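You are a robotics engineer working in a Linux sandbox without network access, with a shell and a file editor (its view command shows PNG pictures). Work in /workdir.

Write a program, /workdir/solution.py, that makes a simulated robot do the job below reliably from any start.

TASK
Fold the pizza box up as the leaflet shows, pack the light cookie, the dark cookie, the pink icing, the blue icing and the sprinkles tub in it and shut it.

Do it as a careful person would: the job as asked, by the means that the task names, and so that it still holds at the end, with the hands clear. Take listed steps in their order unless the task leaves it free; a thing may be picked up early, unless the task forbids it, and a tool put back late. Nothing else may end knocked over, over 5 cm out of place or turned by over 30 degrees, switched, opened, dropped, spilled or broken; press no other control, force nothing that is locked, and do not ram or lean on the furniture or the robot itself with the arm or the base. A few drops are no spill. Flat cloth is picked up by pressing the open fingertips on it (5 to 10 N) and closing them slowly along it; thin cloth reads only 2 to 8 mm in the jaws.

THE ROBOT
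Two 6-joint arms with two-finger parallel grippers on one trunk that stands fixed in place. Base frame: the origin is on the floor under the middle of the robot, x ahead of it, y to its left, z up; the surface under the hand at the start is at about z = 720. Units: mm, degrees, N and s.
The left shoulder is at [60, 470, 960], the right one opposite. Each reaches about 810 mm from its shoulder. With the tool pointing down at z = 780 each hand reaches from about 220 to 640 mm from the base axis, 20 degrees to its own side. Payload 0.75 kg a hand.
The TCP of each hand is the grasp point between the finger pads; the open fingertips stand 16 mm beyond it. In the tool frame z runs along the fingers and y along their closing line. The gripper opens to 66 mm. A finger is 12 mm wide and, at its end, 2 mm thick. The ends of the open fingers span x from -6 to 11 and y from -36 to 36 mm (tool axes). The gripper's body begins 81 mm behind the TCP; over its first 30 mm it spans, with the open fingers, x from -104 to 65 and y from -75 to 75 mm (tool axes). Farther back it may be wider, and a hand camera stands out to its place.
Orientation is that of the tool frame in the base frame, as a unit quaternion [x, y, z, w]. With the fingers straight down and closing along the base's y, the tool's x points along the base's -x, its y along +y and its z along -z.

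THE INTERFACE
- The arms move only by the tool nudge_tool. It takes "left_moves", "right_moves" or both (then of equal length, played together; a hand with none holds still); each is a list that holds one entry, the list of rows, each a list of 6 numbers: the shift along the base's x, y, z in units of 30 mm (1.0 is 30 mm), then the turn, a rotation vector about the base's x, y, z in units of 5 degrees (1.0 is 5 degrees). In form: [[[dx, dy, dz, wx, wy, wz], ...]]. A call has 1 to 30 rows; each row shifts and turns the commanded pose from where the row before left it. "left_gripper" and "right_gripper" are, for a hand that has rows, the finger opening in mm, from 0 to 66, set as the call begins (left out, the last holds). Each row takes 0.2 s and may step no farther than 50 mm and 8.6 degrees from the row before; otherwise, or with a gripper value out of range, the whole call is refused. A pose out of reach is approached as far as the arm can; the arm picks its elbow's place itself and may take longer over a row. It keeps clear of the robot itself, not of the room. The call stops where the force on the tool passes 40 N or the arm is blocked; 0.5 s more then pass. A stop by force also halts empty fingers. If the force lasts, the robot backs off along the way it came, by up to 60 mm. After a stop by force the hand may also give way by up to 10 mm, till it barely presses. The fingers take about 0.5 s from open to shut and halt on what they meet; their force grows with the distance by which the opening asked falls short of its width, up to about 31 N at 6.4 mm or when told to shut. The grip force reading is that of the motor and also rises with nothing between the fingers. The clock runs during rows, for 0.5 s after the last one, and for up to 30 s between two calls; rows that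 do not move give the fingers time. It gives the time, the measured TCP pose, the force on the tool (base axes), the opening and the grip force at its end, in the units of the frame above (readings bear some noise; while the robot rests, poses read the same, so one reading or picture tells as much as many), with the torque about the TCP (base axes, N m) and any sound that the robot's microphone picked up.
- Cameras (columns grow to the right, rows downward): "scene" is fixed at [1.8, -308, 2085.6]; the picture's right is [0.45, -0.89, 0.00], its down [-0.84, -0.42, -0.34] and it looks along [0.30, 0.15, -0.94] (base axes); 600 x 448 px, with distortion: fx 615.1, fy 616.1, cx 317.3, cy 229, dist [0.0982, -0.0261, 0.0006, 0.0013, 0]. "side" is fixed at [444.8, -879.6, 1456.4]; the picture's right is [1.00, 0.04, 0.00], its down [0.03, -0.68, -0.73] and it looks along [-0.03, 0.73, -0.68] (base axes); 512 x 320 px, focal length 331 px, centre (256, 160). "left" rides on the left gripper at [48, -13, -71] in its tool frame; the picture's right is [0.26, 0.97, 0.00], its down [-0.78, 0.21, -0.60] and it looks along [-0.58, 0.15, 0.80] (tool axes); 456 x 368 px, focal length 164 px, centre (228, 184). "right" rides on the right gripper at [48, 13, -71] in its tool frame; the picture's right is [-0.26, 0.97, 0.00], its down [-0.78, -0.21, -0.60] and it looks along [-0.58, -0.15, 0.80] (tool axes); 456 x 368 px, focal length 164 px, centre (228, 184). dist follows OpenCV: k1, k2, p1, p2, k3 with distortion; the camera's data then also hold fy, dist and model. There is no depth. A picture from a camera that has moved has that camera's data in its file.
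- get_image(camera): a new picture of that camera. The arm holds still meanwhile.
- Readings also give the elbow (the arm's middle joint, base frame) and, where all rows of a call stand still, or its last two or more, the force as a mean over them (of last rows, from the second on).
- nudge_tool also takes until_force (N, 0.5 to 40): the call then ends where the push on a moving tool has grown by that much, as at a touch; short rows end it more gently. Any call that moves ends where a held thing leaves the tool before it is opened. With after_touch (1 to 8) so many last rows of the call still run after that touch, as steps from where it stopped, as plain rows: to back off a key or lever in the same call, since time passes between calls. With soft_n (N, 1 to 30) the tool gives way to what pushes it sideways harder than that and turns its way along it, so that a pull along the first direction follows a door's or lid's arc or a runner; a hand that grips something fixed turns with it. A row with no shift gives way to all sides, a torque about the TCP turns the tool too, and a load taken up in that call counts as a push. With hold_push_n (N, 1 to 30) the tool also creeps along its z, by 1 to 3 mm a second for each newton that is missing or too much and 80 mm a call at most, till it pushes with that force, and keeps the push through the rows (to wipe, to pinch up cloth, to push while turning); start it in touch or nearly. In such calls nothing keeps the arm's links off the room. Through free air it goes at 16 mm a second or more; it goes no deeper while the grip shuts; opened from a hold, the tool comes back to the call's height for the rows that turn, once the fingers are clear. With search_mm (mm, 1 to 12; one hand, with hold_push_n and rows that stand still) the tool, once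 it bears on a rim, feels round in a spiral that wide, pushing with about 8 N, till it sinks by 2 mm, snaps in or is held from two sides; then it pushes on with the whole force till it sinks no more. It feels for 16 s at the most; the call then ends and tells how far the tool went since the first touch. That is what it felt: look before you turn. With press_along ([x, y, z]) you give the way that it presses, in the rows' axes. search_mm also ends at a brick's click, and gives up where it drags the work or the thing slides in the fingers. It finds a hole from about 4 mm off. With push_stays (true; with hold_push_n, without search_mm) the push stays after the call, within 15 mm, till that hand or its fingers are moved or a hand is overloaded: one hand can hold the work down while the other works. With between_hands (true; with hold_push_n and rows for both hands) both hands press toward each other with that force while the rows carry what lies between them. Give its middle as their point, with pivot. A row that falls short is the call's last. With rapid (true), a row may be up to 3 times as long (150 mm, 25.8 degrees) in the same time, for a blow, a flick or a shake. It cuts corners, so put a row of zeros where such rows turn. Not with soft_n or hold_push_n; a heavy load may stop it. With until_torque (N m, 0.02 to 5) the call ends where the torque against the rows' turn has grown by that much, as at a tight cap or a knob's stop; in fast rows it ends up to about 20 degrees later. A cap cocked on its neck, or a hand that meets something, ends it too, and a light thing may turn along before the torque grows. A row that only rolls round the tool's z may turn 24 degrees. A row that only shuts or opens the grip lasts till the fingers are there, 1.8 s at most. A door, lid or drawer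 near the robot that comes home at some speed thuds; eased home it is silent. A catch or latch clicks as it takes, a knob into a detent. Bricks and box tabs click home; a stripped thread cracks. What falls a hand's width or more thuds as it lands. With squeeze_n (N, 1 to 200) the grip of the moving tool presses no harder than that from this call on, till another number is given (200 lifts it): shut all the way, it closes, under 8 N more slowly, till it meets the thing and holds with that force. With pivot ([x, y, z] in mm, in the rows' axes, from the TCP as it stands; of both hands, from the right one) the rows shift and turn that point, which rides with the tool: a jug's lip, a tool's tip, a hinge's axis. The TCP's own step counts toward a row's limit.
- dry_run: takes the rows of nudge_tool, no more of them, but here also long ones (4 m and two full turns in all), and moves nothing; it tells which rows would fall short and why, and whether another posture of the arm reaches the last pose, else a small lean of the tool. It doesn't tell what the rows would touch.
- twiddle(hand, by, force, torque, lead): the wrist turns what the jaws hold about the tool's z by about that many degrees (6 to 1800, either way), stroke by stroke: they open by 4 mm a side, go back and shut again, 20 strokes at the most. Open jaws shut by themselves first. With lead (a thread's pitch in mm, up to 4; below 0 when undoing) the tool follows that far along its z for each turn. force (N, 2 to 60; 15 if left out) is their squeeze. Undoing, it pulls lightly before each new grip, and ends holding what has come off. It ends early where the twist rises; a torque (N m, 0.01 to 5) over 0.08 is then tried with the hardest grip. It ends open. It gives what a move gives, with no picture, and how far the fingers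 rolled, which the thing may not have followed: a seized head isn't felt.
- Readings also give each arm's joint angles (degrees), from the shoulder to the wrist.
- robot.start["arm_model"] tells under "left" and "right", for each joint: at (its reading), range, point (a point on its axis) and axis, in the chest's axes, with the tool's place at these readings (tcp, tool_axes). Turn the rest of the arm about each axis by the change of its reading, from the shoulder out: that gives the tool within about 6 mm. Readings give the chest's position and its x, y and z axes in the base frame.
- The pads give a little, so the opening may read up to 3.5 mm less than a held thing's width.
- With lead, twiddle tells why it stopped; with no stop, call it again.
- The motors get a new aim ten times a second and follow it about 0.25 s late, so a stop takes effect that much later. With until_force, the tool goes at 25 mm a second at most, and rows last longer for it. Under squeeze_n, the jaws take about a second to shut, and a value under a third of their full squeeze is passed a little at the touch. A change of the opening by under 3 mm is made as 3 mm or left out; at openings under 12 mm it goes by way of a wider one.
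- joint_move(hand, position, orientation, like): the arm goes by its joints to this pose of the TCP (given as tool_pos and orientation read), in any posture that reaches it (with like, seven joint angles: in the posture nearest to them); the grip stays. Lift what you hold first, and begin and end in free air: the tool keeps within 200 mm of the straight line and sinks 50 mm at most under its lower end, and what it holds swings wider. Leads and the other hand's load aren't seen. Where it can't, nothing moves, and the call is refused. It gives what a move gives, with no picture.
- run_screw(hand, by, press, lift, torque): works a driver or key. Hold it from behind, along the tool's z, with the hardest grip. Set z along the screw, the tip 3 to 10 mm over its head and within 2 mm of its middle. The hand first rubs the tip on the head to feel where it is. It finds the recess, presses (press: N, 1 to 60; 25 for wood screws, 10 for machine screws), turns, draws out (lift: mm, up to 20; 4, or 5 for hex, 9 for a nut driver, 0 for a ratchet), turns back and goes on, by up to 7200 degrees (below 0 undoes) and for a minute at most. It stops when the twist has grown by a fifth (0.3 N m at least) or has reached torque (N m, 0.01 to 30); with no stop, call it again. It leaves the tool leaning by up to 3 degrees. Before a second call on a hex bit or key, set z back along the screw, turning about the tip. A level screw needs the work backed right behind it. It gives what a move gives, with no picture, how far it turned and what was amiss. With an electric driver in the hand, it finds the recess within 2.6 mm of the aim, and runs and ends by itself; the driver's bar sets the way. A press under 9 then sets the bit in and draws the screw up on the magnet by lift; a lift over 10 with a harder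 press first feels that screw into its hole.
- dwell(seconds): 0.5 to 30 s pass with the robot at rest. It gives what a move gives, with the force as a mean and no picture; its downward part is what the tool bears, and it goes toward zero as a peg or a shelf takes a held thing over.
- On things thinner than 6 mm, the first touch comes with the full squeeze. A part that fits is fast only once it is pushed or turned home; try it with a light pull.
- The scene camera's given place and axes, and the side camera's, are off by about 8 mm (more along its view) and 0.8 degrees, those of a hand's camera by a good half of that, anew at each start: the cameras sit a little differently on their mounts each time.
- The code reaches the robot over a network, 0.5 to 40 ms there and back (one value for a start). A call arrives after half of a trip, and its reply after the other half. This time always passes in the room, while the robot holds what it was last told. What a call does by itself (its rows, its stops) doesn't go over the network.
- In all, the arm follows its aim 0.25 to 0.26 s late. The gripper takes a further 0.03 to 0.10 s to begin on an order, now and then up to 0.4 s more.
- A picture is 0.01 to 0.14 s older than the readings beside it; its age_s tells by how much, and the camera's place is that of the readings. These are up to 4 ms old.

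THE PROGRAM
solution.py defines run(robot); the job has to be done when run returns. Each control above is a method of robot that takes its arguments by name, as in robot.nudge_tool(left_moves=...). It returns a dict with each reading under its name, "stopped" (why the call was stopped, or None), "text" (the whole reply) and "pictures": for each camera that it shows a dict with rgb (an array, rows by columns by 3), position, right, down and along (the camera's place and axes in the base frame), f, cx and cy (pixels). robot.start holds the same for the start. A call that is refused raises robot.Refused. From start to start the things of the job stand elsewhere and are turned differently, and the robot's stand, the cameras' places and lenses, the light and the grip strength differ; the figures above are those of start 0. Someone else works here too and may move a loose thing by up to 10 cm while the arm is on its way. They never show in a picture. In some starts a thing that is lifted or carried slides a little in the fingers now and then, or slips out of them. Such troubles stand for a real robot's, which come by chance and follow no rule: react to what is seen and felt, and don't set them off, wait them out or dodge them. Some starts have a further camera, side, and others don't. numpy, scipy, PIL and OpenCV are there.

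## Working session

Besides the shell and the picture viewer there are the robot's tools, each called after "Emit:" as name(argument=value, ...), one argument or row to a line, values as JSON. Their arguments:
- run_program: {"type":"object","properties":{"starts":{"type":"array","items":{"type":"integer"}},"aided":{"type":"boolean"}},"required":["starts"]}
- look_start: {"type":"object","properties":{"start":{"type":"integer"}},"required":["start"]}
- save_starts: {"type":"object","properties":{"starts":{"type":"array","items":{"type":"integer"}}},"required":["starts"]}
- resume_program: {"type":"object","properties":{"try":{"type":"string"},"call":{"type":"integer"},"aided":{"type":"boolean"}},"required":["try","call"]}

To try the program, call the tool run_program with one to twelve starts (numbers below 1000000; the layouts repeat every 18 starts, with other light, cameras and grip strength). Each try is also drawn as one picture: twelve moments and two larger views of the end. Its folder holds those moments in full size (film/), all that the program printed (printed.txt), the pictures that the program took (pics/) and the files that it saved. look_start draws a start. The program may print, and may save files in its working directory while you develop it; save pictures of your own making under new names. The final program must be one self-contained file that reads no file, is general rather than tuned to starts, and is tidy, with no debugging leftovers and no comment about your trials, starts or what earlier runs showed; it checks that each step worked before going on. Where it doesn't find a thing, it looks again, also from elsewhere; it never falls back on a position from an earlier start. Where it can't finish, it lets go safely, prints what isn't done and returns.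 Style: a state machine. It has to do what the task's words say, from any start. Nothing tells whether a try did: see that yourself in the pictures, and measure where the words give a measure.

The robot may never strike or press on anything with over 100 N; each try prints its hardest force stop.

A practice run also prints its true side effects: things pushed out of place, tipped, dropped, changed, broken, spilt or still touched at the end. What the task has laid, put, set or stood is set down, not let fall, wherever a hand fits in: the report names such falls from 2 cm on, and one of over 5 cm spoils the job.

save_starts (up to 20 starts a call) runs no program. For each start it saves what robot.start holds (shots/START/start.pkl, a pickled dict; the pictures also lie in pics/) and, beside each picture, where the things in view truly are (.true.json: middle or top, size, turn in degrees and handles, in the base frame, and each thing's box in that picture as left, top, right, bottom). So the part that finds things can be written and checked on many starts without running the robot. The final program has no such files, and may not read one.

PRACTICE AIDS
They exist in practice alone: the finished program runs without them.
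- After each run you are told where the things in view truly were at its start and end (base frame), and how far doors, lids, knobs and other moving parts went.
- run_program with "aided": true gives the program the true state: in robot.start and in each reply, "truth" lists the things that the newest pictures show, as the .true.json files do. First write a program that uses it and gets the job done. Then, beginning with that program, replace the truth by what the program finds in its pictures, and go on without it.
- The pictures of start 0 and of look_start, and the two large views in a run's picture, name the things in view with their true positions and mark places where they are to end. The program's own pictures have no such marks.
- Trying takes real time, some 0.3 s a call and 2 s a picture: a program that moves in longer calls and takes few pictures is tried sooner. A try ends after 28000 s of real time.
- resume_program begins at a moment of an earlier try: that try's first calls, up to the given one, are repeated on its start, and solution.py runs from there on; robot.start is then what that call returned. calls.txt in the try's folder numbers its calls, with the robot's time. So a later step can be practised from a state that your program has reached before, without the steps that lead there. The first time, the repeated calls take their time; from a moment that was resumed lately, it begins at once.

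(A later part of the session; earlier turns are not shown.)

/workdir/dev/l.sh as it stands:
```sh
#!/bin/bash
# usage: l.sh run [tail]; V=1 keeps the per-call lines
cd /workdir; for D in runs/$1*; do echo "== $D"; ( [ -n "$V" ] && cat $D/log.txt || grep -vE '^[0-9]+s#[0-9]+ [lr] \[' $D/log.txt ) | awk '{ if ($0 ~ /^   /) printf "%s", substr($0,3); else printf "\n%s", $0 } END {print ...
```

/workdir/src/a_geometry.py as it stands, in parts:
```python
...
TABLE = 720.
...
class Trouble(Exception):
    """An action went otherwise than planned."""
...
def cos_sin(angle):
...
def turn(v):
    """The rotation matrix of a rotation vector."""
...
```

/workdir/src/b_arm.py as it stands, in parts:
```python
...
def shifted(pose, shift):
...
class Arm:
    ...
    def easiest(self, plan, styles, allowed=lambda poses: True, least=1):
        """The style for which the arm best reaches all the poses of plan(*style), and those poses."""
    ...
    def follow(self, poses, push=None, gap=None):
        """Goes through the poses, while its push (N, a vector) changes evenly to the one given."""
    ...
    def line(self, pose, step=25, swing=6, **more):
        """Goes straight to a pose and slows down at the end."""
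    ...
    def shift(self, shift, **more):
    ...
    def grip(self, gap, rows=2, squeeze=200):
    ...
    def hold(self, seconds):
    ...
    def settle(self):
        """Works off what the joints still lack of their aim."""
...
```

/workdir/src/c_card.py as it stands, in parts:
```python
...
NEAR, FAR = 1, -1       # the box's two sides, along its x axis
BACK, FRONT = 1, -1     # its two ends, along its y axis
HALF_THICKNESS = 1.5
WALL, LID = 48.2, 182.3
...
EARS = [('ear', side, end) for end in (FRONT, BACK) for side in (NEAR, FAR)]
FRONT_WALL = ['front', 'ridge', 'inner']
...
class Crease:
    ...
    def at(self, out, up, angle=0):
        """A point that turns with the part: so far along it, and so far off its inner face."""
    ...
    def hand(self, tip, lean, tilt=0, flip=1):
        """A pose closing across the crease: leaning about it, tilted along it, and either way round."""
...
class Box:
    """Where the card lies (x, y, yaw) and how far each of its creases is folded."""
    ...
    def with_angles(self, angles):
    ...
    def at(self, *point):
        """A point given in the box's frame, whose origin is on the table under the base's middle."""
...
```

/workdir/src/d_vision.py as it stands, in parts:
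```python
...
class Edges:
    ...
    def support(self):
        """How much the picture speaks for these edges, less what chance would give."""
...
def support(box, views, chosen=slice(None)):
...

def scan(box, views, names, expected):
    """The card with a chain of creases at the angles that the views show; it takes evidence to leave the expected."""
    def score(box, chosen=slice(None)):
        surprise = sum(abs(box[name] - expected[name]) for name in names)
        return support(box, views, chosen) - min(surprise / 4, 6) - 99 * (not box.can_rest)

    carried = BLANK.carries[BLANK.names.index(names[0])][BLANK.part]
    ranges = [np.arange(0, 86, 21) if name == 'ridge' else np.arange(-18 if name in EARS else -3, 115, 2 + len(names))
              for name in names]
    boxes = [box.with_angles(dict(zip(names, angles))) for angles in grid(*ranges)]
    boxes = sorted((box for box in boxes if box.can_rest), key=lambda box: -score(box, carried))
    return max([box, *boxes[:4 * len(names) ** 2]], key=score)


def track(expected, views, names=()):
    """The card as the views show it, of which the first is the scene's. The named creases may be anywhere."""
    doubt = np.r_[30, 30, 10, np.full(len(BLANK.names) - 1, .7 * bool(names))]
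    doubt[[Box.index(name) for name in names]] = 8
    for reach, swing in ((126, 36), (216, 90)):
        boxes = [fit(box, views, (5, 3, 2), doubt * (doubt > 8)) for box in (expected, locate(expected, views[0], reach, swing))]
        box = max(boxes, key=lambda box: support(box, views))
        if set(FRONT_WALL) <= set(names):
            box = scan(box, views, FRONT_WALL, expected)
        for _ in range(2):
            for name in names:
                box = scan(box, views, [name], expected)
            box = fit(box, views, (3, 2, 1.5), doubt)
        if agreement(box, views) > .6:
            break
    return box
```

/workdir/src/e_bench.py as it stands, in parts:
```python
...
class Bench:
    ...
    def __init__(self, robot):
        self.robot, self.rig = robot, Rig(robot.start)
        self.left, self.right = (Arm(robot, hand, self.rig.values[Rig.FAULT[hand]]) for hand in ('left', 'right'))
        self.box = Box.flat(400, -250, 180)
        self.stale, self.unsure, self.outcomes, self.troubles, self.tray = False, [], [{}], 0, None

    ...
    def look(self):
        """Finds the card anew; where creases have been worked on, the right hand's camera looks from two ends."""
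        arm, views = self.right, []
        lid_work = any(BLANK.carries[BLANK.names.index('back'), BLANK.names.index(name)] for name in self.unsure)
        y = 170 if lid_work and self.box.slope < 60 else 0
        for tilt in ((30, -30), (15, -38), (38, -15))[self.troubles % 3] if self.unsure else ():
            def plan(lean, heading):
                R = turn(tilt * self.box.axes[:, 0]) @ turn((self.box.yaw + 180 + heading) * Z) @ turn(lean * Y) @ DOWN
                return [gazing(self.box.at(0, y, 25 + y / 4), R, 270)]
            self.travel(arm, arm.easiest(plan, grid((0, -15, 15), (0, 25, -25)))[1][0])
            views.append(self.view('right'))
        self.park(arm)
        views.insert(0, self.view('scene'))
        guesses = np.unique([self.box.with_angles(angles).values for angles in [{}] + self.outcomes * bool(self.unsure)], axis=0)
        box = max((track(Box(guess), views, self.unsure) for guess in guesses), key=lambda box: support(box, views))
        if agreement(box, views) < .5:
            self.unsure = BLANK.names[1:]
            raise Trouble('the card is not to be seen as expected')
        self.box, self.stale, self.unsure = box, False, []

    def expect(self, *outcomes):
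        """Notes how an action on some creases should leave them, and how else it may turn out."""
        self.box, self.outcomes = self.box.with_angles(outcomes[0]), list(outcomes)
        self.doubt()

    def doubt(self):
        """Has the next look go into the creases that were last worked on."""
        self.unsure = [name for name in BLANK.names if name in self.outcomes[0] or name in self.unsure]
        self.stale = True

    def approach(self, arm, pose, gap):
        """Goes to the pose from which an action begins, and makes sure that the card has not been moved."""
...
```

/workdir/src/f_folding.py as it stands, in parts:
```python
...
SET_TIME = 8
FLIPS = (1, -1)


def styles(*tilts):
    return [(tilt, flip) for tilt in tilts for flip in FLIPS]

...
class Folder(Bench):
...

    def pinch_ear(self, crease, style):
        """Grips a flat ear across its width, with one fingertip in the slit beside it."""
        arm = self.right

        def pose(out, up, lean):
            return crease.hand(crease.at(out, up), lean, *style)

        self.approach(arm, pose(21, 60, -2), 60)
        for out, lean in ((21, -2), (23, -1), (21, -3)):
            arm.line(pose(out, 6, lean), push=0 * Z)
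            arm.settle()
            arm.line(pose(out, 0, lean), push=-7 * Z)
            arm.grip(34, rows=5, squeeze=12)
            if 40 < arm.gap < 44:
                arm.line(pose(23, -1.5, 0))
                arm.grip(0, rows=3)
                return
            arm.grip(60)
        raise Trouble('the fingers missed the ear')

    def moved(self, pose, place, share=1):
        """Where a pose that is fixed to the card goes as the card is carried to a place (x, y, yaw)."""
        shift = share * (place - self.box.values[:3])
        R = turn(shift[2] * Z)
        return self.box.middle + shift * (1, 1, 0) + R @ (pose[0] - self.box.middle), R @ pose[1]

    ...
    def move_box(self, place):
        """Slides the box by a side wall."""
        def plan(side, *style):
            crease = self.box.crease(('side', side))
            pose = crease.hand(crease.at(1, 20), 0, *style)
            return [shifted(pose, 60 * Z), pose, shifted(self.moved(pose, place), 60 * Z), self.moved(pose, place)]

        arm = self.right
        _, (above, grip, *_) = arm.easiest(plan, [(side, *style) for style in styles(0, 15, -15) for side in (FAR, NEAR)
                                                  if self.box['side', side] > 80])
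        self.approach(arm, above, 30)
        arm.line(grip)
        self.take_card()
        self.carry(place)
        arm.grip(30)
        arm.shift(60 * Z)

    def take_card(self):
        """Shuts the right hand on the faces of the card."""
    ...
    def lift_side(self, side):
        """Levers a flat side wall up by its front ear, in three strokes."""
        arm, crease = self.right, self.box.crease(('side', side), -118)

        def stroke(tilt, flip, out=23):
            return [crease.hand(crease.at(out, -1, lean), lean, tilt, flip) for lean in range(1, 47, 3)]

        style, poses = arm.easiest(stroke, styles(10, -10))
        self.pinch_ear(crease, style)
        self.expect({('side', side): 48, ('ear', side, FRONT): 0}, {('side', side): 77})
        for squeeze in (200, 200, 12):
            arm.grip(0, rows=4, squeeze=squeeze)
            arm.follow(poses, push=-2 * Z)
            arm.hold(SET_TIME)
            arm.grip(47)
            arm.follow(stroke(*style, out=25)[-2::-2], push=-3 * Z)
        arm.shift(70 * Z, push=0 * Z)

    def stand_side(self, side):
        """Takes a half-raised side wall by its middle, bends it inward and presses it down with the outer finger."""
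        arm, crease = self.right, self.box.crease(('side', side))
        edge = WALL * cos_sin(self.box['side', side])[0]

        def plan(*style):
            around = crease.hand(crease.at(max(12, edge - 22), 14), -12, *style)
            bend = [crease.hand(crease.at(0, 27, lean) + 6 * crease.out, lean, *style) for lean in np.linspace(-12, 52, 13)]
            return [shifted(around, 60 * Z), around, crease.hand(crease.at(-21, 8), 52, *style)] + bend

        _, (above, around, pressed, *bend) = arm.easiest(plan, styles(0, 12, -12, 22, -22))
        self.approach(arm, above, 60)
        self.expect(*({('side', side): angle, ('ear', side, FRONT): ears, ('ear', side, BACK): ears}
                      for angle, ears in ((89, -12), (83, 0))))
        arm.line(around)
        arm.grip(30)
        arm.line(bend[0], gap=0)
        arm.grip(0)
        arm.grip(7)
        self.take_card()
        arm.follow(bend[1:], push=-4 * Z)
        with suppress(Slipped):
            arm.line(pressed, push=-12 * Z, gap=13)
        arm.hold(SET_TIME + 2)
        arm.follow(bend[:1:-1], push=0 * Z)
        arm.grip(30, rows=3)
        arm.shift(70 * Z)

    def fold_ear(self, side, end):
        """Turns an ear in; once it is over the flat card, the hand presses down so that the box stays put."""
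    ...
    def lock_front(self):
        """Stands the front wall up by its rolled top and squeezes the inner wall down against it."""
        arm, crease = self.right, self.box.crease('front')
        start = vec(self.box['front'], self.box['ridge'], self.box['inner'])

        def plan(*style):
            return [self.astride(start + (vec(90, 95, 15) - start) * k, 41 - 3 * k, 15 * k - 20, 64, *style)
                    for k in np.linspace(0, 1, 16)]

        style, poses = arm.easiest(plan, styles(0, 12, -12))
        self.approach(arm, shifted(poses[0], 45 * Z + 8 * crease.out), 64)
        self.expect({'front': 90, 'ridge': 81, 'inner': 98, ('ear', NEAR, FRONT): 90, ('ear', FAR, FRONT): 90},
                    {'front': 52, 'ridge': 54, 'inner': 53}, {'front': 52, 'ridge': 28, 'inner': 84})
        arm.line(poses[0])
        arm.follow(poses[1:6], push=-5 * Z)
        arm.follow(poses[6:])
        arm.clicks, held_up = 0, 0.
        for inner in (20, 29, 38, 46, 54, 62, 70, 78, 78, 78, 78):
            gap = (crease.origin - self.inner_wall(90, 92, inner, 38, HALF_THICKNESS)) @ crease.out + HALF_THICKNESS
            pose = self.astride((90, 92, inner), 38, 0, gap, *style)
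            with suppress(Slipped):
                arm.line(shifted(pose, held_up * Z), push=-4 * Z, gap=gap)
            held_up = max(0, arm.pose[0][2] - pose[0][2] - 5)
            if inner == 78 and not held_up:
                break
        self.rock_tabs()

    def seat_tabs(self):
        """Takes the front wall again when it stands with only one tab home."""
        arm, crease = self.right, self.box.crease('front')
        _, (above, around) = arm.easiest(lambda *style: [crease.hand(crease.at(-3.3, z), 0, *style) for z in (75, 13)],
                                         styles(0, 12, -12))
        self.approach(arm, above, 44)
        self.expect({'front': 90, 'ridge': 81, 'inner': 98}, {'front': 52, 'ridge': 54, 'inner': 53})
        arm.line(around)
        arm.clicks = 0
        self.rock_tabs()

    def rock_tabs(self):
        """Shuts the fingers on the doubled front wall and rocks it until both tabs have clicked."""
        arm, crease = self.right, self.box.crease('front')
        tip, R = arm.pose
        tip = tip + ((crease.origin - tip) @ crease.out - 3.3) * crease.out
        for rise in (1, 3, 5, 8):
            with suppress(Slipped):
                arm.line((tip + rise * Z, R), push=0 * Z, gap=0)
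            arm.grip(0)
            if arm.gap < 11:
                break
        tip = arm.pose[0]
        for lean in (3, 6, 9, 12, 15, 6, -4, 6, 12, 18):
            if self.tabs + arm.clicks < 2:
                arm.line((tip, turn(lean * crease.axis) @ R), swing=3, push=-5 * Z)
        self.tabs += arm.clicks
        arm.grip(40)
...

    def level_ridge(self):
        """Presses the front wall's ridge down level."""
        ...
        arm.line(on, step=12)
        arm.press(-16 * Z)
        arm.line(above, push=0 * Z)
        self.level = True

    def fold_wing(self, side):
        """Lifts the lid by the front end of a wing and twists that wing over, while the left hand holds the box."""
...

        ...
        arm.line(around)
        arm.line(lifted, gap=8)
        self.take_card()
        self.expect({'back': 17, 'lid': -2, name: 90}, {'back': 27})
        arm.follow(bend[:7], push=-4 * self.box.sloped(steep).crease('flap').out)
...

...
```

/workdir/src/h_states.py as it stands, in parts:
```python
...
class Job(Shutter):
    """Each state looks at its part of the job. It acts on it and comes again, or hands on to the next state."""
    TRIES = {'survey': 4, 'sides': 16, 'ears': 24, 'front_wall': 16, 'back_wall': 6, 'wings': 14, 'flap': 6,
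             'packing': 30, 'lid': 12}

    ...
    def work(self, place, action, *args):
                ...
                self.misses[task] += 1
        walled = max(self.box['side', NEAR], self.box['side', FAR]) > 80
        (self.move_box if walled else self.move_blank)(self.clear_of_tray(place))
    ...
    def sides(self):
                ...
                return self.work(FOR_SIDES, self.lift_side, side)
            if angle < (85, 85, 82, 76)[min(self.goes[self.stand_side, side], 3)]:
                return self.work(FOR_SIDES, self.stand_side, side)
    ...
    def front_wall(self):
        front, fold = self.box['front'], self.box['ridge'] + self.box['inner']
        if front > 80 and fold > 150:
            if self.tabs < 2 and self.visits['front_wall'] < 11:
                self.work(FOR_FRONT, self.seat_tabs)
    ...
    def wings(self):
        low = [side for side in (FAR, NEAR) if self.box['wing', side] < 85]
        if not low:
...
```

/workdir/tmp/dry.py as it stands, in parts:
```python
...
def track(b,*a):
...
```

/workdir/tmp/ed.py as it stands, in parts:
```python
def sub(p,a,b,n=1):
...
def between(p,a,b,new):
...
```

```bash
cd /workdir; dev/l.sh 063_start13 60; dev/l.sh 063_start6 70; sed -n '/def stand_side/,/def tip_over/p' runs/061_start1/solution.py; sed -n '/def sides/,/def ears/p' runs/061_start1/solution.py
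```

```text
== runs/063_start13

#81 survey [359.5 -161 180.6] [1.1 0.4 0.2] longer 0.4 m[4 3 0]
#83 move_blank [405 -325 162] m[3 63 15]
#93 move_blank [405 -325 162] m[-13 32 11]
#103 lift_side 1
sides: the fingers missed the ear m[3 2 -1]
#129 lift_side 1 m[-22 -7 -7] sN=74(-0) eNf=-0(-1)
#161 stand_side 1
#161 move_blank [405 -325 162] m[-6 9 0]
#171 stand_side 1 m[3 1 0] sN=83(-0) eNf=-4(+1) eNb=-4(+1)
#208 stand_side 1 m[3 0 0] sN=82(-0) eNf=-5(+2) eNb=-5(+1)
#245 lift_side -1
#263 STOP 4 slip
sides: the right hand has lost its hold m[22 -22 11] sF=34(-1) eFf=1(-0)
#274 stand_side 1 m[2 1 0] sN=83(-0) eNf=-9(+1) eNb=-9(+1)
#311 lift_side -1
sides: the fingers missed the ear
Not done: sides, ears, front_wall, back_wall, wings, flap, packing, lid
#335 end sides cpu 28
== runs/063_start6

#81 survey [516.8 -304 189.4] [1 -0.2 -0.1] longer -1.5 m[2 0 0]
#83 move_blank [405 -325 162] m[28 0 3]
#93 lift_side 1 m[0 8 0] sN=46(-3) eNf=-1(+1)
#132 stand_side 1
sides: the fingers missed the card m[16 -6 -2] sN=46(-2) eNf=-1(-0) eNb=0(+0)
#159 move_blank [405 -325 162] m[20 -5 -4]
#169 stand_side 1 m[3 -1 0] sN=82(+0) eNf=-1(+1) eNb=-1(+1)
#204 stand_side 1 m[0 -3 0] sN=83(+1) eNf=-2(-1) eNb=-3(+1)
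#241 lift_side -1 m[-2 -5 -1] sF=47(-1) eFf=1(-2)
#276 stand_side -1 m[4 1 -1] sF=86(-1) eFf=-9(+2) eFb=-9(+0)
#311 move_box [412 -385 187] m[1 2 -1]
#321 fold_ear 1 -1 m[-2 -1 0] sN=85(+1) eNf=91(-0)
#345 fold_ear -1 -1 m[5 -6 3] sF=87(-1) eFf=89(+4)
#369 fold_ear 1 1 m[-7 2 2] sN=86(+1) eNb=90(-0) eFf=89(+4)
#393 fold_ear -1 1 m[7 11 -6] sF=87(-1) eFf=89(+5) eFb=88(-1)
#417 tip_over -1 m[-2 -1 0] fr=26(+1) eFf=88(+5)
#436 raise_front m[-2 -2 0] fr=50(+2)
#455 roll_front m[6 -10 -1] fr=52(+40) ri=57(+32) in=19(+81)
#481 seat_tabs m[10 -15 0] fr=53(+41) ri=24(+59) in=15(+87) sN=82(+4)
#509 seat_tabs m[-3 3 1] fr=41(+57) ri=24(+59) in=15(+88) sN=82(+4)
#535 seat_tabs m[-2 0 0] fr=41(+56) ri=24(+62) in=15(+84) sN=82(+4)
#561 seat_tabs m[-2 -1 0] fr=40(+56) ri=24(+62) in=15(+84)
#587 seat_tabs m[-1 -1 0] fr=40(+56) ri=24(+62) in=15(+83)
#613 seat_tabs m[-2 -2 0] fr=40(+56) ri=24(+62) in=15(+83)
#639 seat_tabs m[-1 -1 0] fr=40(+56) ri=24(+61) in=15(+85)
#665 level_ridge m[-1 -1 0] fr=40(+56) ri=24(+61) in=15(+85)
#673 tip_over 1 m[1 0 -1] fr=40(+56) ri=24(+61) in=15(+85) ba=18(+0)
#692 move_box [365 -222 167] m[0 0 0] fr=42(+54) ri=24(+61) in=15(+85)
#702 fold_wing -1 m[14 12 -3] fr=30(+66) ri=23(+62) in=15(+86) ba=16(-0) li=-2(-1) fl=-8(+7) wF=90(-6)
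#729 fold_wing -1
wings: the fingers missed the card m[7 8 -1] fr=31(+65) ri=20(+65) in=15(+86) ba=16(+2) li=-2(-3) fl=-8(+6) sN=69(+14) eNf=80(+8) wF=90(-5)
#754 fold_wing -1
wings: the card has been mm[-32 29 10] fr=31(+65) ri=18(+67) in=14(+88) ba=16(+2) li=-2(-3) fl=-8(+5) eNf=79(+9) wF=90(-6)
#776 move_box [365 -222 167]
wings: the right hand finds no way to reach the work m[0 0 0] fr=31(+64) ri=18(+67) in=14(+88) ba=16(+1) li=-2(-2) fl=-8(+5) eNf=79(+9) wF=90(-6)
#784 move_box [365 -222 167]
wings: the right hand finds no way to reach the work
Not done: wings, flap, packing, lid
#784 end wings cpu 125
    def stand_side(self, side, top):
        """Takes a half-raised side wall by its middle and bends it inward."""
        arm, crease = self.right, self.box.crease(('side', side))
        edge = WALL * cos_sin(self.box['side', side])[0]

        def plan(*style):
            around = crease.hand(crease.at(max(12, edge - 22), 14), -12, *style)
            return [shifted(around, 60 * Z), around] + [crease.hand(crease.at(0, 27, lean) + 6 * crease.out, lean, *style)
                                                        for lean in np.linspace(-12, top - 87, 14)]

        _, (above, around, *bend) = arm.easiest(plan, styles(0, 12, -12, 22, -22))
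        self.approach(arm, above, 60)
        self.expect({('side', side): kept(top), ('ear', side, FRONT): 0, ('ear', side, BACK): 0})
        arm.line(around)
        arm.grip(30)
        arm.line(bend[0], gap=0)
        arm.grip(0)
        arm.grip(7)
        self.take_card()
        arm.follow(bend[1:], push=-2 * Z)
        arm.hold(SET_TIME + 2)
        arm.follow(bend[:1:-1], push=0 * Z)
        arm.grip(30, rows=3)
        arm.shift(70 * Z)

    def fold_ear(self, side, end):
        """Turns an ear in; once it is over the flat card, the hand presses down so that the box stays put."""
        arm, name = self.right, ('ear', side, end)
        crease = Crease(self.box.at(side * HALF_WIDTH, end * 93.3, 26), end * self.box.axes[:, 1], -side * self.box.axes[:, 0])
        start, top = self.box[name], 153

        def plan(flip, first=start, last=top):
            return [(crease.at(44, 0, angle), tool_axes(flip * crease.ray(angle + 90), -Z))
                    for angle in np.linspace(first, last, int(abs(last - first) / 6) + 2)]

        (flip,), bend = arm.easiest(plan, [(1,), (-1,)])
        self.approach(arm, shifted(bend[0], 55 * Z), 30)
        arm.line(bend[0])
        self.take_card()
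        self.expect({('side', side): self.box['side', side], name: kept(top)})
        free = sum(np.linspace(start, top, len(bend)) < 14)
        arm.follow([shifted(pose, 2 * Z) for pose in bend[:free]])
        sunk = arm.bear(bend[free:], -12 * Z)
        arm.hold(SET_TIME)
        arm.follow([shifted(pose, sunk) for pose in plan(flip, top, kept(top) + 6)])
        arm.grip(30)
        arm.shift(60 * Z, push=0 * Z)

    def tip_over(self, end):
    def sides(self):
        low = [side for side in (NEAR, FAR) if self.box['side', side] < 80.5]
        if not low:
            return 'ears'
        angle = self.box['side', low[0]]
        if angle < 35:
            self.work(FOR_SIDES, self.lift_side, low[0])
        else:
            self.work(FOR_SIDES, self.stand_side, low[0], 145 if angle < 78 else 149)

    def ears(self):
```

```bash
cd /workdir; dev/l.sh 062 70 | cut -c1-150 | head -120; cat tmp/t24.py tmp/t25.py
```

```text
== runs/062_start11

#81 survey [303.8 -296.5 175.1] [-2.6 -1.1 0.2] longer -0.3 m[1 0 0]
#83 move_blank [405 -325 162] m[-14 10 1]
#93 lift_side 1 m[-14 -5 -5] sN=46(-2) eNf=-1(-1)
#133 stand_side 1 145 m[-2 5 1] sN=83(-0) eNf=-1(-0) eNb=-1(+0) wF=0(+4)
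#156 lift_side -1
sides: the card is not to be seen as expected m[-16 10 -9] fr=1(+2) ri=1(-2) in=0(-1) ba=-0(+2) li=0(-2) fl=0(+0) sN=82(-2) eNf=-1(-2) eNb=1(-2) wN=0(
#199 move_box [405 -325 162] m[0 0 -1]
#209 stand_side -1 145
sides: the fingers missed the card m[-15 4 1] sF=46(+0) eFf=0(-2) eFb=0(-1)
#229 stand_side -1 145 m[6 -3 0] sF=82(-1) eFf=-1(-1) eFb=-1(-0) wF=0(+5)
#252 move_box [412 -385 187] m[3 2 -2] wF=0(+5)
#262 fold_ear 1 -1 m[-150 -39 -72] ba=-2(+5) sN=83(-1) eNf=28(-0) wF=0(+5)
#286 move_box [412 -385 187] m[2 2 -1] wF=0(+5)
#296 fold_ear 1 -1 m[-9 -11 -6] sN=83(+0) eNf=73(-1) wF=0(+6)
#318 fold_ear 1 -1 m[-2 -2 -1] sN=83(-0) eNf=82(-1) wF=0(+7)
#339 fold_ear -1 -1 m[158 -23 75] sF=82(-2) eFf=26(+1) wF=0(+7)
#363 move_box [412 -385 187] m[2 1 0] wF=0(+7)
#373 fold_ear -1 -1 m[4 -1 1] sF=82(-1) eFf=81(-1) wF=0(+8)
#395 fold_ear 1 1 m[-88 26 41] sN=83(-3) eNb=54(-0)
#419 move_box [412 -385 187] m[3 -4 0]
#429 fold_ear 1 1 m[-3 1 1] sN=83(-0) eNb=89(+1) wF=0(+5)
#451 fold_ear -1 1 m[111 51 -56] sF=82(-1) eFb=43(+0)
#475 move_box [412 -385 187] m[2 0 0] ri=1(-4)
#485 fold_ear -1 1 m[6 3 -2] fr=0(+4) ri=1(-5) in=1(-5) sF=82(-1) eFb=88(+1) wF=0(+5)
#508 tip_over -1 m[-3 -6 -2] fr=25(+8) ri=1(-8) in=1(-8) wF=0(+6)
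#527 raise_front m[1 0 0] fr=50(+10) ri=1(-10) in=1(-10) wF=0(+6)
#546 roll_front m[5 -6 0] fr=52(-5) ri=2(+54) in=72(-50) wF=0(+7)
#573 lock_front
#587 STOP 1 slip m[3 -21 0] fr=56(-8) ri=1(+120) in=43(+15) sN=72(+9) eNf=85(-4) eFf=81(+14) wF=0(+7)
#609 lock_front
front_wall: the card has been mm[-6 22 6] fr=20(+28) ri=-2(+122) in=34(+24) sN=72(+9) eNf=85(-4) eFf=81(+14) wF=0(+7)
#617 lock_front
front_wall: the card has been mm[-6 16 5] fr=20(+29) ri=-2(+123) in=34(+23) sN=72(+9) eNf=85(-4) eFf=81(+14) wF=0(+7)
#625 lock_front
front_wall: the card has been mm[-4 14 4] fr=19(+30) ri=-2(+123) in=35(+23) sN=72(+9) eFf=81(+14) wF=0(+7)
#633 lock_front
front_wall: the card has been moved
Not done: front_wall, back_wall, wings, flap, packing, lid
#639 end front_wall cpu 58
== runs/062_start13

#81 survey [359 -160.9 180.6] [0.6 0.5 0.3] longer 0.7 m[4 3 0]
#83 move_blank [405 -325 162] m[4 58 15]
#93 move_blank [405 -325 162] m[-14 30 11]
#103 lift_side 1 m[-23 -1 -5] sN=77(+2) eNf=1(-3)
#135 move_blank [405 -325 162] m[-3 7 2]
#145 stand_side 1 149
#145 move_blank [405 -325 162] m[-2 4 1]
#155 stand_side 1 149
#155 move_blank [405 -325 162] m[0 4 1]
#165 stand_side 1 149
#165 move_blank [405 -325 162] m[-2 3 1]
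#175 stand_side 1 149
#175 move_blank [405 -325 162] m[-2 2 0]
#185 stand_side 1 149
#185 move_blank [405 -325 162] m[-2 2 0]
#195 stand_side 1 149
#195 move_blank [405 -325 162] m[0 2 0]
#205 stand_side 1 149
#205 move_blank [405 -325 162] m[0 2 0]
#215 stand_side 1 149
#215 move_blank [405 -325 162] m[-1 2 0]
#225 stand_side 1 149
#225 move_blank [405 -325 162] m[-1 1 0]
#235 stand_side 1 149
#235 move_blank [405 -325 162] m[-1 2 0]
#245 stand_side 1 149
#245 move_blank [405 -325 162] m[-1 1 0]
#255 stand_side 1 149
#255 move_blank [405 -325 162]
Not done: sides, ears, front_wall, back_wall, wings, flap, packing, lid
#266 end sides cpu 28
== runs/062_start3

#81 survey [410.2 -244.2 165.4] [-3.2 1.8 0.1] longer 2.4 m[3 1 0]
#83 move_blank [405 -325 162] m[5 30 1]
#93 lift_side 1 m[2 4 1] sN=46(-0) eNf=1(-1)
#128 stand_side 1 145 m[-4 3 0] sN=84(+1) eNf=-2(+1) eNb=-2(+1) wF=0(+4)
#151 lift_side -1 m[-1 -4 -1] sF=47(-2) eFf=1(+0) wF=0(+4)
#186 stand_side -1 145 m[7 -3 1] sF=83(-1) eFf=-1(-0) eFb=-1(-1) wF=0(+5)
#209 move_box [412 -385 187] m[2 0 0] wF=0(+5)
#219 fold_ear 1 -1 m[-122 -48 -60] sN=84(-1) eNf=31(+0) wF=0(+5)
#243 move_box [412 -385 187] m[2 1 0] wF=0(+5)
#253 fold_ear 1 -1 m[5 6 4] sN=84(+0) eNf=82(+3) wF=0(+6)
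#275 fold_ear -1 -1 m[61 -20 29] sF=83(-2) eFf=59(-1) wF=0(+8)
#299 move_box [412 -385 187] m[-1 3 0] wF=0(+8)
#309 fold_ear -1 -1 m[12 -6 5] sF=83(-0) eFf=79(-1) wF=0(+9)
#330 fold_ear 1 1 m[-146 -6 68] sN=85(-2) eNb=33(-0)
#354 move_box [412 -385 187] m[3 -1 0]
#364 fold_ear 1 1 m[-3 -2 0] in=0(-4) sN=85(+1) eNb=89(+1) wF=0(+5)
#387 fold_ear -1 1 m[88 49 -45] wN=0(-4) sF=84(-1) eFb=50(+1)
#411 move_box [412 -385 187] m[-1 2 1] wN=0(-4)
#421 fold_ear -1 1 m[2 1 -1] ri=1(-5) in=1(-5) sF=84(-1) eFb=89(+1) wF=0(+5)
#443 tip_over -1 m[-7 -6 -3] fr=26(+7) ri=1(-6) in=1(-7) wF=0(+6)
#462 raise_front m[0 0 0] fr=50(+9) ri=1(-8) in=1(-8) wF=0(+7)
#481 roll_front m[5 -6 0] fr=52(-0) ri=30(+23) in=47(-23) wF=0(+7)
#508 lock_front
#520 STOP 1 slip
#538 heard: thud m[5 8 1] fr=50(-0) ri=30(+14) in=70(-13) eNf=83(-0) eFf=82(+1) wF=0(+7)
#544 lock_front
#554 STOP 1 slip m[13 -19 1] fr=55(+2) ri=24(+96) in=18(+43) sN=76(+9) eNf=84(+8) eFf=79(+11) wF=0(+6)
#580 lock_front
front_wall: the card has been mm[-10 26 6] fr=18(+40) ri=21(+99) in=13(+48) sN=76(+9) eNf=84(+8) eFf=79(+11) wF=0(+6)
#588 lock_front
front_wall: the card has been mm[-8 21 5] fr=17(+41) ri=22(+99) in=14(+48) sN=76(+9) eNf=84(+8) eFf=79(+11) wF=0(+6)
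#596 lock_front
front_wall: the card has been mm[-10 16 4] fr=16(+41) ri=22(+99) in=14(+48) sN=76(+9) eNf=83(+8) eFf=78(+11) wF=0(+6)
#604 move_box [412 -385 187] m[-2 1 0] fr=30(+27) ri=23(+98) in=17(+45) eNf=83(+8) eFf=78(+11) wF=0(+6)
#614 lock_front
front_wall: the card has been moved
Not done: front_wall, back_wall, wings, flap, packing, lid
#620 end front_wall cpu 57
== runs/062_start6

#81 survey [516.8 -304.6 189.4] [1 -0.8 -0.1] longer -0.6 m[2 1 0]
#83 move_blank [405 -325 162] m[30 0 4]
#93 lift_side 1 m[0 5 0] sN=47(-2) eNf=-0(-1)
#135 stand_side 1 145 m[-5 7 0] sN=87(-9) eNf=-10(+11) eNb=-10(+8) wF=0(+5)
from lib2 import *
exec(srcs('a','b','c','d'))
np.set_printoptions(suppress=True,precision=0,linewidth=200)
I=[Box.index(n) for n in ('front','ridge','inner')]
out=[]
for d in sorted(glob.glob('/workdir/runs/0[56]*_start*/looks.pkl')):
    run=d.split('/')[-2]
    try: R=records(run)
    except Exception as e: continue
    for r in R:
        if r['kind']=='look' and r['truth'] is not None and len(r['views'])==3 and len(r['expected'])==len(BLANK.names)+2:
            out.append((run,r))
print(len(out))
pickle.dump(out,open('alllooks.pkl','wb'))
for run,r in out:
    if 'inner' in r['names']: print(run,r['calls'],r['truth'][I],r['got'][I],r['expected'][I])
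from lib2 import *
from multiprocessing import Pool
import os
exec(srcs('a','b','c')); exec(open(sys.argv[1]).read())
np.set_printoptions(suppress=True,precision=0,linewidth=200)
A=pickle.load(open('alllooks.pkl','rb'))
if len(sys.argv)>2: A=[(a,r) for a,r in A if eval(sys.argv[2])]
def one(k):
    run,r=A[k]; V=mkviews(r,globals()); V=[v for v in V if v.camera=='scene']+[v for v in V if v.camera!='scene']
    t0=time.process_time(); b=track(Box(r['expected']),V,r['names']); e=b.values-r['truth']
    bad=[f"{short(n)}={r['truth'][Box.index(n)]:.0f}({e[Box.index(n)]:+.0f})" for n in r['names'] if abs(e[Box.index(n)])>(9 if n in('ridge','inner') else 4.5)]
    if abs(e[:3]).max()>4: bad.append(str(e[:3]))
    return run[1:].replace('_start','s'),r['calls'],bad,agreement(b,V),time.process_time()-t0
cv2.setNumThreads(1)
with Pool(2) as p: R=p.map(one,range(len(A)),4)
print('; '.join(f"{a}#{c} {' '.join(b)} a{g:.2f}" for a,c,b,g,t in R if b)); print(sum(bool(x[2]) for x in R),'of',len(R),'max t',max(x[4] for x in R),'min agr',min(x[3] for x in R))
```

```bash
cd /workdir; ls runs/063_start13 runs/063_start13/pics | head -30; sed -n '103,135p' runs/063_start13/calls.txt | cut -c1-220; cat runs/063_start13/stops.txt | head -20 | cut -c1-200
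```

```text
runs/063_start13:
calls.txt
film
film.png
log.txt
looks.pkl
pics
printed.txt
solution.py
state.pkl
steps.txt
stops.txt

runs/063_start13/pics:
000_left.json
000_left.png
000_right.json
000_right.png
000_scene.json
000_scene.png
000_side.json
000_side.png
003_scene.json
003_scene.png
006_right.json
006_right.png
010_right.json
010_right.png
013_right.json
013_right.png
103 129.0 s get_image
104 130.3 s nudge_tool
105 133.5 s joint_move
106 133.5 s get_image
107 135.4 s nudge_tool
108 136.1 s nudge_tool
109 136.8 s nudge_tool
110 137.6 s nudge_tool
111 143.9 s nudge_tool
112 145.0 s nudge_tool
113 145.8 s nudge_tool
114 146.5 s nudge_tool
115 147.2 s nudge_tool
116 148.0 s nudge_tool
117 148.7 s nudge_tool
118 155.0 s nudge_tool
119 156.2 s nudge_tool
120 156.9 s nudge_tool
121 157.8 s nudge_tool
122 158.5 s nudge_tool
123 164.9 s nudge_tool
124 166.0 s nudge_tool
125 167.3 s nudge_tool
126 168.9 s nudge_tool
127 172.0 s joint_move
128 172.8 s joint_move
129 172.8 s get_image
130 174.1 s nudge_tool
131 176.4 s joint_move
132 176.5 s get_image
133 178.4 s nudge_tool
134 179.1 s nudge_tool
135 183.6 s nudge_tool
263 clock: 375.1
left_tool_pos: [353.2, 330.7, 1004.9]
left_orientation: [-0.003, 1.0, -0.003, 0.007]
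left_ft_force: [0.8, -0.2, -0.6]
left_moment: [0.02, 0.0, 0.02]
left_finger_gap: 66.0
left_finger_force: 0.1
left_joint angles: [25.4, -6.1, 0.0, 107.6, 0.1, 77.6, 25.7]
left_elbow: [85.2, 458.0, 1264.9]
right_tool_pos: [553.5, -229.9, 762.8]
right_orientation: [-0.604, 0.788, -0.014, 0.117]
right_ft_force: [-4.7, -0.3, 7.1]
right_moment: [0.16, 0.11, -0.06]
right_finger_gap: 7.2
right_finger_force: 32.1
right_joint angles: [25.5, 45.5, 0.0, 79.2, 1.6, 41.8, -50.5]
right_elbow: [291.0, -360.2, 1128.0]
right joints allow a turn about the tool's z of: [220.0, -120.0]
chest position: [-0.3, 0.4, 960.2]
chest axes: [[1.0, 0.0, 0.0003], [0.0, 1.0, -0.0001], [-0.0003, 0.0001, 1.0]]
```

```bash
cd /workdir/tmp; export OMP_NUM_THREADS=1; python3 t24.py | head -1; sed 's/min(surprise \/ 4, 6)/surprise \/ 4/' ../src/d_vision.py > dv_a.py; sed 's/min(surprise \/ 4, 6)/surprise \/ 2.5/' ../src/d_vision.py > dv_b.py; F="a[:3] in ('061','062','063') and not (a in ('063_start6',) and r['calls']>490) and not (a[:3]=='062' and r['calls']>560)"; for f in ../src/d_vision.py dv_a.py dv_b.py; do echo $f; timeout 180 python3 t25.py $f "$F"; done
```

```text
286
../src/d_vision.py
61s1#212 eNf=-10(+7) eNb=-10(+6) a0.90; 61s1#472 ri=57(-30) in=14(+31) a0.83; 61s1#518 eFf=90(-6) a0.82; 61s3#471 eNf=90(-7) eFf=90(-8) a0.69; 61s6#157 eNb=-1(+5) a0.82; 61s6#493 eNf=90(-8) eFf=90(-7) a0.80; 61s8#167 eNf=-9(+11) eNb=-10(+6) a0.91; 61s8#258 sN=87(-8) eNf=88(-85) a0.81; 61s8#439 eNf=90(-9) eFf=90(-5) a0.82; 62s11#527 fr=25(+6) a0.81; 62s11#546 fr=50(+9) a0.79; 62s3#462 fr=26(+5) a0.79; 62s3#481 fr=50(+8) a0.77; 62s3#508 ri=30(+25) in=47(-27) a0.73; 62s3#544 ri=30(+12) in=70(-12) a0.84; 62s6#158 sN=87(-9) eNf=-10(+13) eNb=-10(+8) a0.92; 63s11#380 eNf=91(-95) a0.87; 63s11#396 eNf=91(-94) a0.88; 63s11#412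 eNf=91(-93) a0.81; 63s11#484 eFb=90(+14) a0.82; 63s11#549 ri=57(-58) in=19(+59) a0.78; 63s11#629 ri=43(+17) in=70(-17) eNf=86(+7) a0.80; 63s11#697 ri=36(+18) in=72(-18) a0.80; 63s11#765 ri=36(+17) in=72(-17) eNf=78(+9) a0.81; 63s11#843 ri=36(+20) in=72(-20) a0.80; 63s11#911 ri=36(+23) in=72(-23) eNf=91(+5) a0.83; 63s11#1057 ri=36(+17) in=72(-18) a0.82; 63s11#1135 ri=36(+19) in=72(-18) a0.82; 63s3#595 eFf=90(+11) a0.83; 63s3#659 wF=90(-7) a0.75; 63s3#684 wF=89(-7) a0.76; 63s3#744 wF=86(-7) a0.75; 63s6#481 fr=52(+40) ri=57(+32) in=19(+81) a0.79
33 of 151 max t 5.893460095000002 min agr 0.694122382901089
dv_a.py
61s1#212 eNf=-10(+7) eNb=-10(+6) a0.90; 61s1#472 ri=57(-30) in=14(+31) a0.83; 61s1#518 eFf=90(-6) a0.82; 61s3#471 eNf=90(-7) eFf=90(-8) a0.69; 61s6#157 eNb=-1(+5) a0.82; 61s6#493 eNf=90(-8) eFf=90(-7) a0.80; 61s8#167 eNf=-9(+11) eNb=-10(+6) a0.91; 61s8#258 sN=87(-8) eNf=88(+6) a0.79; 61s8#439 eNf=90(-9) eFf=90(-5) a0.82; 62s11#527 fr=25(+6) a0.81; 62s11#546 fr=50(+9) a0.79; 62s3#462 fr=26(+5) a0.79; 62s3#481 fr=50(+8) a0.77; 62s3#508 ri=30(+25) in=47(-27) a0.73; 62s3#544 ri=30(+11) in=70(-11) a0.85; 62s6#158 sN=87(-9) eNf=-10(+13) eNb=-10(+8) a0.92; 63s11#396 eNf=91(-94) a0.88; 63s11#412 eNf=91(-93) a0.81; 63s11#484 eFb=90(+14) a0.82; 63s11#697 ri=36(+19) in=72(-18) a0.80; 63s11#765 fr=41(+43) ri=36(+52) in=72(+21) eNf=78(+10) a0.67; 63s11#843 ri=36(+19) in=72(-19) a0.84; 63s11#911 ri=36(+23) in=72(-22) a0.83; 63s11#1057 ri=36(+17) in=72(-17) a0.82; 63s11#1135 ri=36(+19) in=72(-18) a0.82; 63s3#595 eFf=90(+11) a0.83; 63s3#659 wF=90(-7) a0.75; 63s3#684 wF=89(-7) a0.76; 63s3#744 wF=86(-7) a0.75
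29 of 151 max t 5.947997497999999 min agr 0.6715393141361438
dv_b.py
61s1#212 eNf=-10(+7) eNb=-10(+6) a0.90; 61s1#472 ri=57(-26) in=14(+26) a0.83; 61s1#518 eFf=90(-6) a0.82; 61s3#135 sN=45(+38) a0.80; 61s3#258 sN=84(-7) eNf=68(+19) a0.78; 61s3#471 eNf=90(-8) eFf=90(-8) a0.69; 61s6#157 eNb=-1(+5) a0.83; 61s6#493 eNf=90(-8) eFf=90(-7) a0.80; 61s8#167 eNf=-9(+13) eNb=-10(+6) a0.84; 61s8#258 sN=87(-8) eNf=88(+6) a0.79; 61s8#439 eNf=90(-8) eFf=90(-5) a0.81; 62s11#133 sN=46(+39) a0.86; 62s11#363 eFf=26(+56) a0.83; 62s11#527 fr=25(+6) a0.81; 62s11#546 fr=50(+9) a0.79; 62s3#243 eNf=31(+52) a0.65; 62s3#462 fr=26(+5) a0.79; 62s3#481 fr=50(+8) a0.77; 62s3#508 ri=30(+25) in=47(-27) a0.73; 62s3#544 fr=50(+37) ri=30(+52) in=70(+24) a0.75; 62s6#158 sN=87(-9) eNf=-10(+13) eNb=-10(+8) a0.92; 63s11#396 eNf=91(-94) a0.88; 63s11#412 eNf=91(-93) a0.81; 63s11#484 eFb=90(+14) a0.82; 63s11#697 ri=36(+19) in=72(-18) a0.80; 63s11#765 fr=41(+43) ri=36(+52) in=72(+21) eNf=78(+10) a0.67; 63s11#843 ri=36(+19) in=72(-19) a0.84; 63s11#911 ri=36(+23) in=72(-22) a0.83; 63s11#1057 fr=41(+43) ri=36(+50) in=72(+26) eNf=78(+9) a0.65; 63s11#1135 fr=41(+47) ri=36(+52) in=72(+22) eNf=79(+9) a0.68; 63s13#161 sN=74(-25) a0.90; 63s3#595 eFf=90(+11) a0.83; 63s3#659 wF=90(-7) a0.75; 63s3#684 wF=89(-7) a0.76; 63s3#744 wF=86(-7) a0.75
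35 of 151 max t 5.956229818000004 min agr 0.6483306180559191
```

```bash
cd /workdir; cat tmp/ed.py; cat > tmp/e70.py <<'EOF'
from ed import *
F='/workdir/src/f_folding.py'
between(F, "    def pinch_ear(self", "    def moved(self", '''    def feel_level(self, crease, style):
        """Touches down beside a flat ear with each open finger in turn; gives the hand's errors of height and lean."""
        arm, errors = self.right, []
        for lean, out, top in ((5, -10, 2 * HALF_THICKNESS), (-9, 52, 0)):
            arm.line(crease.hand(crease.at(21, 12), lean, *style))
            arm.line(crease.hand(crease.at(21, -1), lean, *style), step=5)
            tip, R = arm.pose
            errors.append(tip[2] + (out - 21) * style[1] * R[2, 1] - TABLE - top)
        return np.mean(errors), np.clip(np.degrees((errors[1] - errors[0]) / 62), -4, 4)

    def pinch_ear(self, crease, style):
        """Grips a flat ear across its width, with one fingertip in the slit beside it; gives the level lean."""
        arm = self.right

        def pose(out, up, lean):
            return crease.hand(crease.at(out, up), lean, *style)

        self.approach(arm, pose(21, 60, 0), 60)
        height, level = self.feel_level(crease, style)
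        for out, lean in ((22, -2), (24, -.5), (21, -3.5), (25, 1), (21, -5)):
            arm.line(pose(out, height + 6, level + lean), push=0 * Z)
            arm.settle()
            arm.line(pose(out, height, level + lean), push=-7 * Z)
            arm.grip(34, rows=3, squeeze=12)
            if 40 < arm.gap < 44:
                arm.line(pose(23, height - 1.5, level))
                arm.grip(0, rows=3)
                return level
            arm.grip(60)
        raise Trouble('the fingers missed the ear')

''')
sub(F, '''        def stroke(tilt, flip, out=23):
            return [crease.hand(crease.at(out, -1, lean), lean, tilt, flip) for lean in range(1, 47, 3)]

        style, poses = arm.easiest(stroke, styles(10, -10))
        self.pinch_ear(crease, style)
''', '''        def stroke(tilt, flip, out=23, level=0):
            return [crease.hand(crease.at(out, -1, lean), level + lean, tilt, flip) for lean in range(1, 47, 3)]

        style, _ = arm.easiest(stroke, styles(10, -10), least=3)
        level = self.pinch_ear(crease, style)
''')
sub(F, "            arm.follow(poses, push=-2 * Z)\n            arm.hold(SET_TIME)\n            arm.grip(47)\n            arm.follow(stroke(*style, out=25)[-2::-2], push=-3 * Z)",
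 "            arm.follow(stroke(*style, 23, level), push=-2 * Z)\n            arm.hold(SET_TIME)\n            arm.grip(47)\n            arm.follow(stroke(*style, 25, level)[-2::-2], push=-3 * Z)")
between(F, "    def stand_side(self", "    def fold_ear(self", '''    def stand_side(self, side):
        """Takes a half-raised side wall by its middle and bends it inward, the harder if it has stood before."""
        arm, crease = self.right, self.box.crease(('side', side))
        edge, again = WALL * cos_sin(self.box['side', side])[0], self.box['side', side] > 78

        def plan(*style):
            around = crease.hand(crease.at(max(12, edge - 22), 14), -12, *style)
            return [shifted(around, 60 * Z), around] + [crease.hand(crease.at(0, 27, lean) + 6 * crease.out, lean, *style)
                                                        for lean in np.linspace(-12, 58 + 3 * again, 14)]

        _, (above, around, *bend) = arm.easiest(plan, styles(0, 12, -12, 22, -22))
        self.approach(arm, above, 60)
        self.expect(*({('side', side): angle, ('ear', side, FRONT): ears, ('ear', side, BACK): ears}
                      for angle, ears in ((89, -12), (83, 0))))
        arm.line(around)
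        arm.grip(30)
        arm.line(bend[0], gap=0)
        arm.grip(0)
        arm.grip(7)
        self.take_card()
        arm.follow(bend[1:], push=-4 * Z)
        arm.hold(SET_TIME + 2)
        arm.follow(bend[:1:-1], push=0 * Z)
        arm.grip(30, rows=3)
        arm.shift(70 * Z)

''')
sub(F, '''        self.expect({'front': 90, 'ridge': 81, 'inner': 98, ('ear', NEAR, FRONT): 90, ('ear', FAR, FRONT): 90},
                    {'front': 52, 'ridge': 54, 'inner': 53}, {'front': 52, 'ridge': 28, 'inner': 84})
''', '''        self.expect(*SPRUNG)
''')
sub(F, "        self.expect({'front': 90, 'ridge': 81, 'inner': 98}, {'front': 52, 'ridge': 54, 'inner': 53})\n", "        self.expect(LOCKED, *SPRUNG)\n")
between(F, "    def rock_tabs(self", "    def level_ridge(self", '''    def work_down(self, tip, R):
        """Squeezes and rocks an inner wall that an ear holds up until it gives, then slides down along it."""
        arm, crease = self.right, self.box.crease('front')
        for lean in (0, 6, 12, 16, 8, 16, 8, 16, 8, 16):
            with suppress(Slipped):
                arm.line((tip, turn(lean * crease.axis) @ R), swing=3, push=-10 * Z, gap=0)
            if arm.gap < 11:
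                break
        if 5 < arm.gap < 11:
            arm.line((tip, R), push=0 * Z)
            arm.grip(14)
            arm.line((crease.at(-3.3, 11), R), step=6)

    def rock_tabs(self):
        """Shuts the fingers on the doubled front wall and rocks it until both tabs have clicked."""
        arm, crease = self.right, self.box.crease('front')

        def middle():
            return arm.pose[0] + ((crease.origin - arm.pose[0]) @ crease.out - 3.3) * crease.out

        R = arm.pose[1]
        if arm.pose[0][2] > TABLE + 28:
            self.work_down(middle(), R)
        tip = middle()
        for rise in (1, 3, 5, 8):
            with suppress(Slipped):
                arm.line((tip + rise * Z, R), push=0 * Z, gap=0)
            arm.grip(0)
            if arm.gap < 11:
                break
        tip = arm.pose[0]
        for lean in (3, 6, 9, 12, 15, 6, -4, 6, 12, 18):
            if self.tabs + arm.clicks < 2 and arm.gap > 5:
                arm.line((tip, turn(lean * crease.axis) @ R), swing=3, push=-5 * Z)
        self.tabs += arm.clicks
        if self.tabs:
            self.expect(LOCKED, *SPRUNG * (self.tabs < 2))
        arm.grip(40)
        arm.line((tip + 55 * Z, R), push=0 * Z)

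''')
sub(F, "        arm.line(above, push=0 * Z)\n        self.level = True\n", "        arm.line(above, push=0 * Z)\n        self.box, self.level = self.box.with_angles(LOCKED), True\n        self.expect({})\n")
sub(F, "FLIPS = (1, -1)\n", '''FLIPS = (1, -1)
LOCKED = {'front': 90, 'ridge': 84, 'inner': 96, ('ear', NEAR, FRONT): 90, ('ear', FAR, FRONT): 90}
SPRUNG = [{'front': 52, 'ridge': 45, 'inner': 65, ('ear', NEAR, FRONT): 88, ('ear', FAR, FRONT): 88},
          {'front': 52, 'ridge': 57, 'inner': 25}]
''')
sub(F, "        arm.line(lifted, gap=8)\n", "        arm.line(lifted if start < 45 else around, gap=8)\n")
sub(F, "self.expect({'back': 17, 'lid': -2, name: 90}, {'back': 27})", "self.expect({'back': 17, 'lid': -2, 'flap': -10, name: 90}, {'back': 27})")
sub(F, "                                                  if self.box['side', side] > 80])", "                                                  if self.box['side', side] > 70])")
V='/workdir/src/d_vision.py'
sub(V, "def scan(box, views, names, expected):", "def scan(box, views, names, expected, trust):")
sub(V, "min(surprise / 4, 6)", "min(surprise / 4, trust)")
sub(V, "-18 if name in EARS else -3", "-18 if name in EARS + ['flap'] else -3")
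sub(V, "def track(expected, views, names=()):", "def track(expected, views, names=(), trust=99):")
sub(V, "scan(box, views, FRONT_WALL, expected)", "scan(box, views, FRONT_WALL, expected, trust)")
sub(V, "scan(box, views, [name], expected)", "scan(box, views, [name], expected, trust)")
B='/workdir/src/e_bench.py'
sub(B, "        self.stale, self.unsure, self.outcomes, self.troubles, self.tray = False, [], [{}], 0, None",
 "        self.stale, self.unsure, self.outcomes, self.trust = False, [], [{}], 99\n        self.troubles, self.tray = 0, None")
sub(B, "        box = max((track(Box(guess), views, self.unsure) for guess in guesses), key=lambda box: support(box, views))",
 "        box = max((track(Box(guess), views, self.unsure, self.trust) for guess in guesses), key=lambda box: support(box, views))")
sub(B, "        self.doubt()\n\n    def doubt(self):\n        \"\"\"Has the next look go into the creases that were last worked on.\"\"\"",
 "        self.doubt(99)\n\n    def doubt(self, trust=6):\n        \"\"\"Has the next look go into the creases that were last worked on, with this much trust in their outcome.\"\"\"")
sub(B, "or name in self.unsure]\n        self.stale = True", "or name in self.unsure]\n        self.stale, self.trust = True, trust")
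H='/workdir/src/h_states.py'
sub(H, "'sides': 16, 'ears': 24, 'front_wall': 16, 'back_wall': 6, 'wings': 14, 'flap': 6,\n             'packing': 30, 'lid': 12}",
 "'sides': 36, 'ears': 32, 'front_wall': 24, 'back_wall': 12, 'wings': 20, 'flap': 12,\n             'packing': 50, 'lid': 20}")
sub(H, "            if angle < 35:", "            if angle < 26:")
sub(H, "(85, 85, 82, 76)", "(85, 82, 81, 74)")
sub(H, "self.box['side', FAR]) > 80", "self.box['side', FAR]) > 78")
sub(H, '''        if front > 80 and fold > 150:
            if self.tabs < 2 and self.visits['front_wall'] < 11:''', '''        if self.tabs > 1 or (front > 80 and fold > 150):
            if self.tabs < 2 and self.goes[self.seat_tabs, ] < 3:''')
sub(H, "self.box['wing', side] < 85]", "self.box['wing', side] < 76]")
EOF
cd tmp && python3 e70.py && cd .. && cat tmp/dry.py | head -80
```

```text
def sub(p,a,b,n=1):
    p='/workdir/'+p; s=open(p).read(); assert a in s,(p,a); open(p,'w').write(s.replace(a,b) if n==0 else s.replace(a,b,n))
def between(p,a,b,new):
    p='/workdir/'+p; s=open(p).read(); i=s.index(a); j=s.index(b,i) if b else len(s); open(p,'w').write(s[:i]+new+s[j:])Traceback (most recent call last):
  File "/workdir/tmp/e70.py", line 3, in <module>
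    between(F, "    def pinch_ear(self", "    def moved(self", '''    def feel_level(self, crease, style):
    ~~~~~~~^^^^^^^^^^^^^^^^^^^^^^^^^^^^^^^^^^^^^^^^^^^^^^^^^^^^^^^^^^^^^^^^^^^^^^^^^^^^^^^^^^^^^^^^^^^^^^^
            """Touches down beside a flat ear with each open finger in turn; gives the hand's errors of height and lean."""
            ^^^^^^^^^^^^^^^^^^^^^^^^^^^^^^^^^^^^^^^^^^^^^^^^^^^^^^^^^^^^^^^^^^^^^^^^^^^^^^^^^^^^^^^^^^^^^^^^^^^^^^^^^^^^^^^
    ...<28 lines>...
    
    
    ''')
    ^^^^
  File "/workdir/tmp/ed.py", line 4, in between
    p='/workdir/'+p; s=open(p).read(); i=s.index(a); j=s.index(b,i) if b else len(s); open(p,'w').write(s[:i]+new+s[j:])
                       ~~~~^^^
FileNotFoundError: [Errno 2] No such file or directory: '/workdir//workdir/src/f_folding.py'
```

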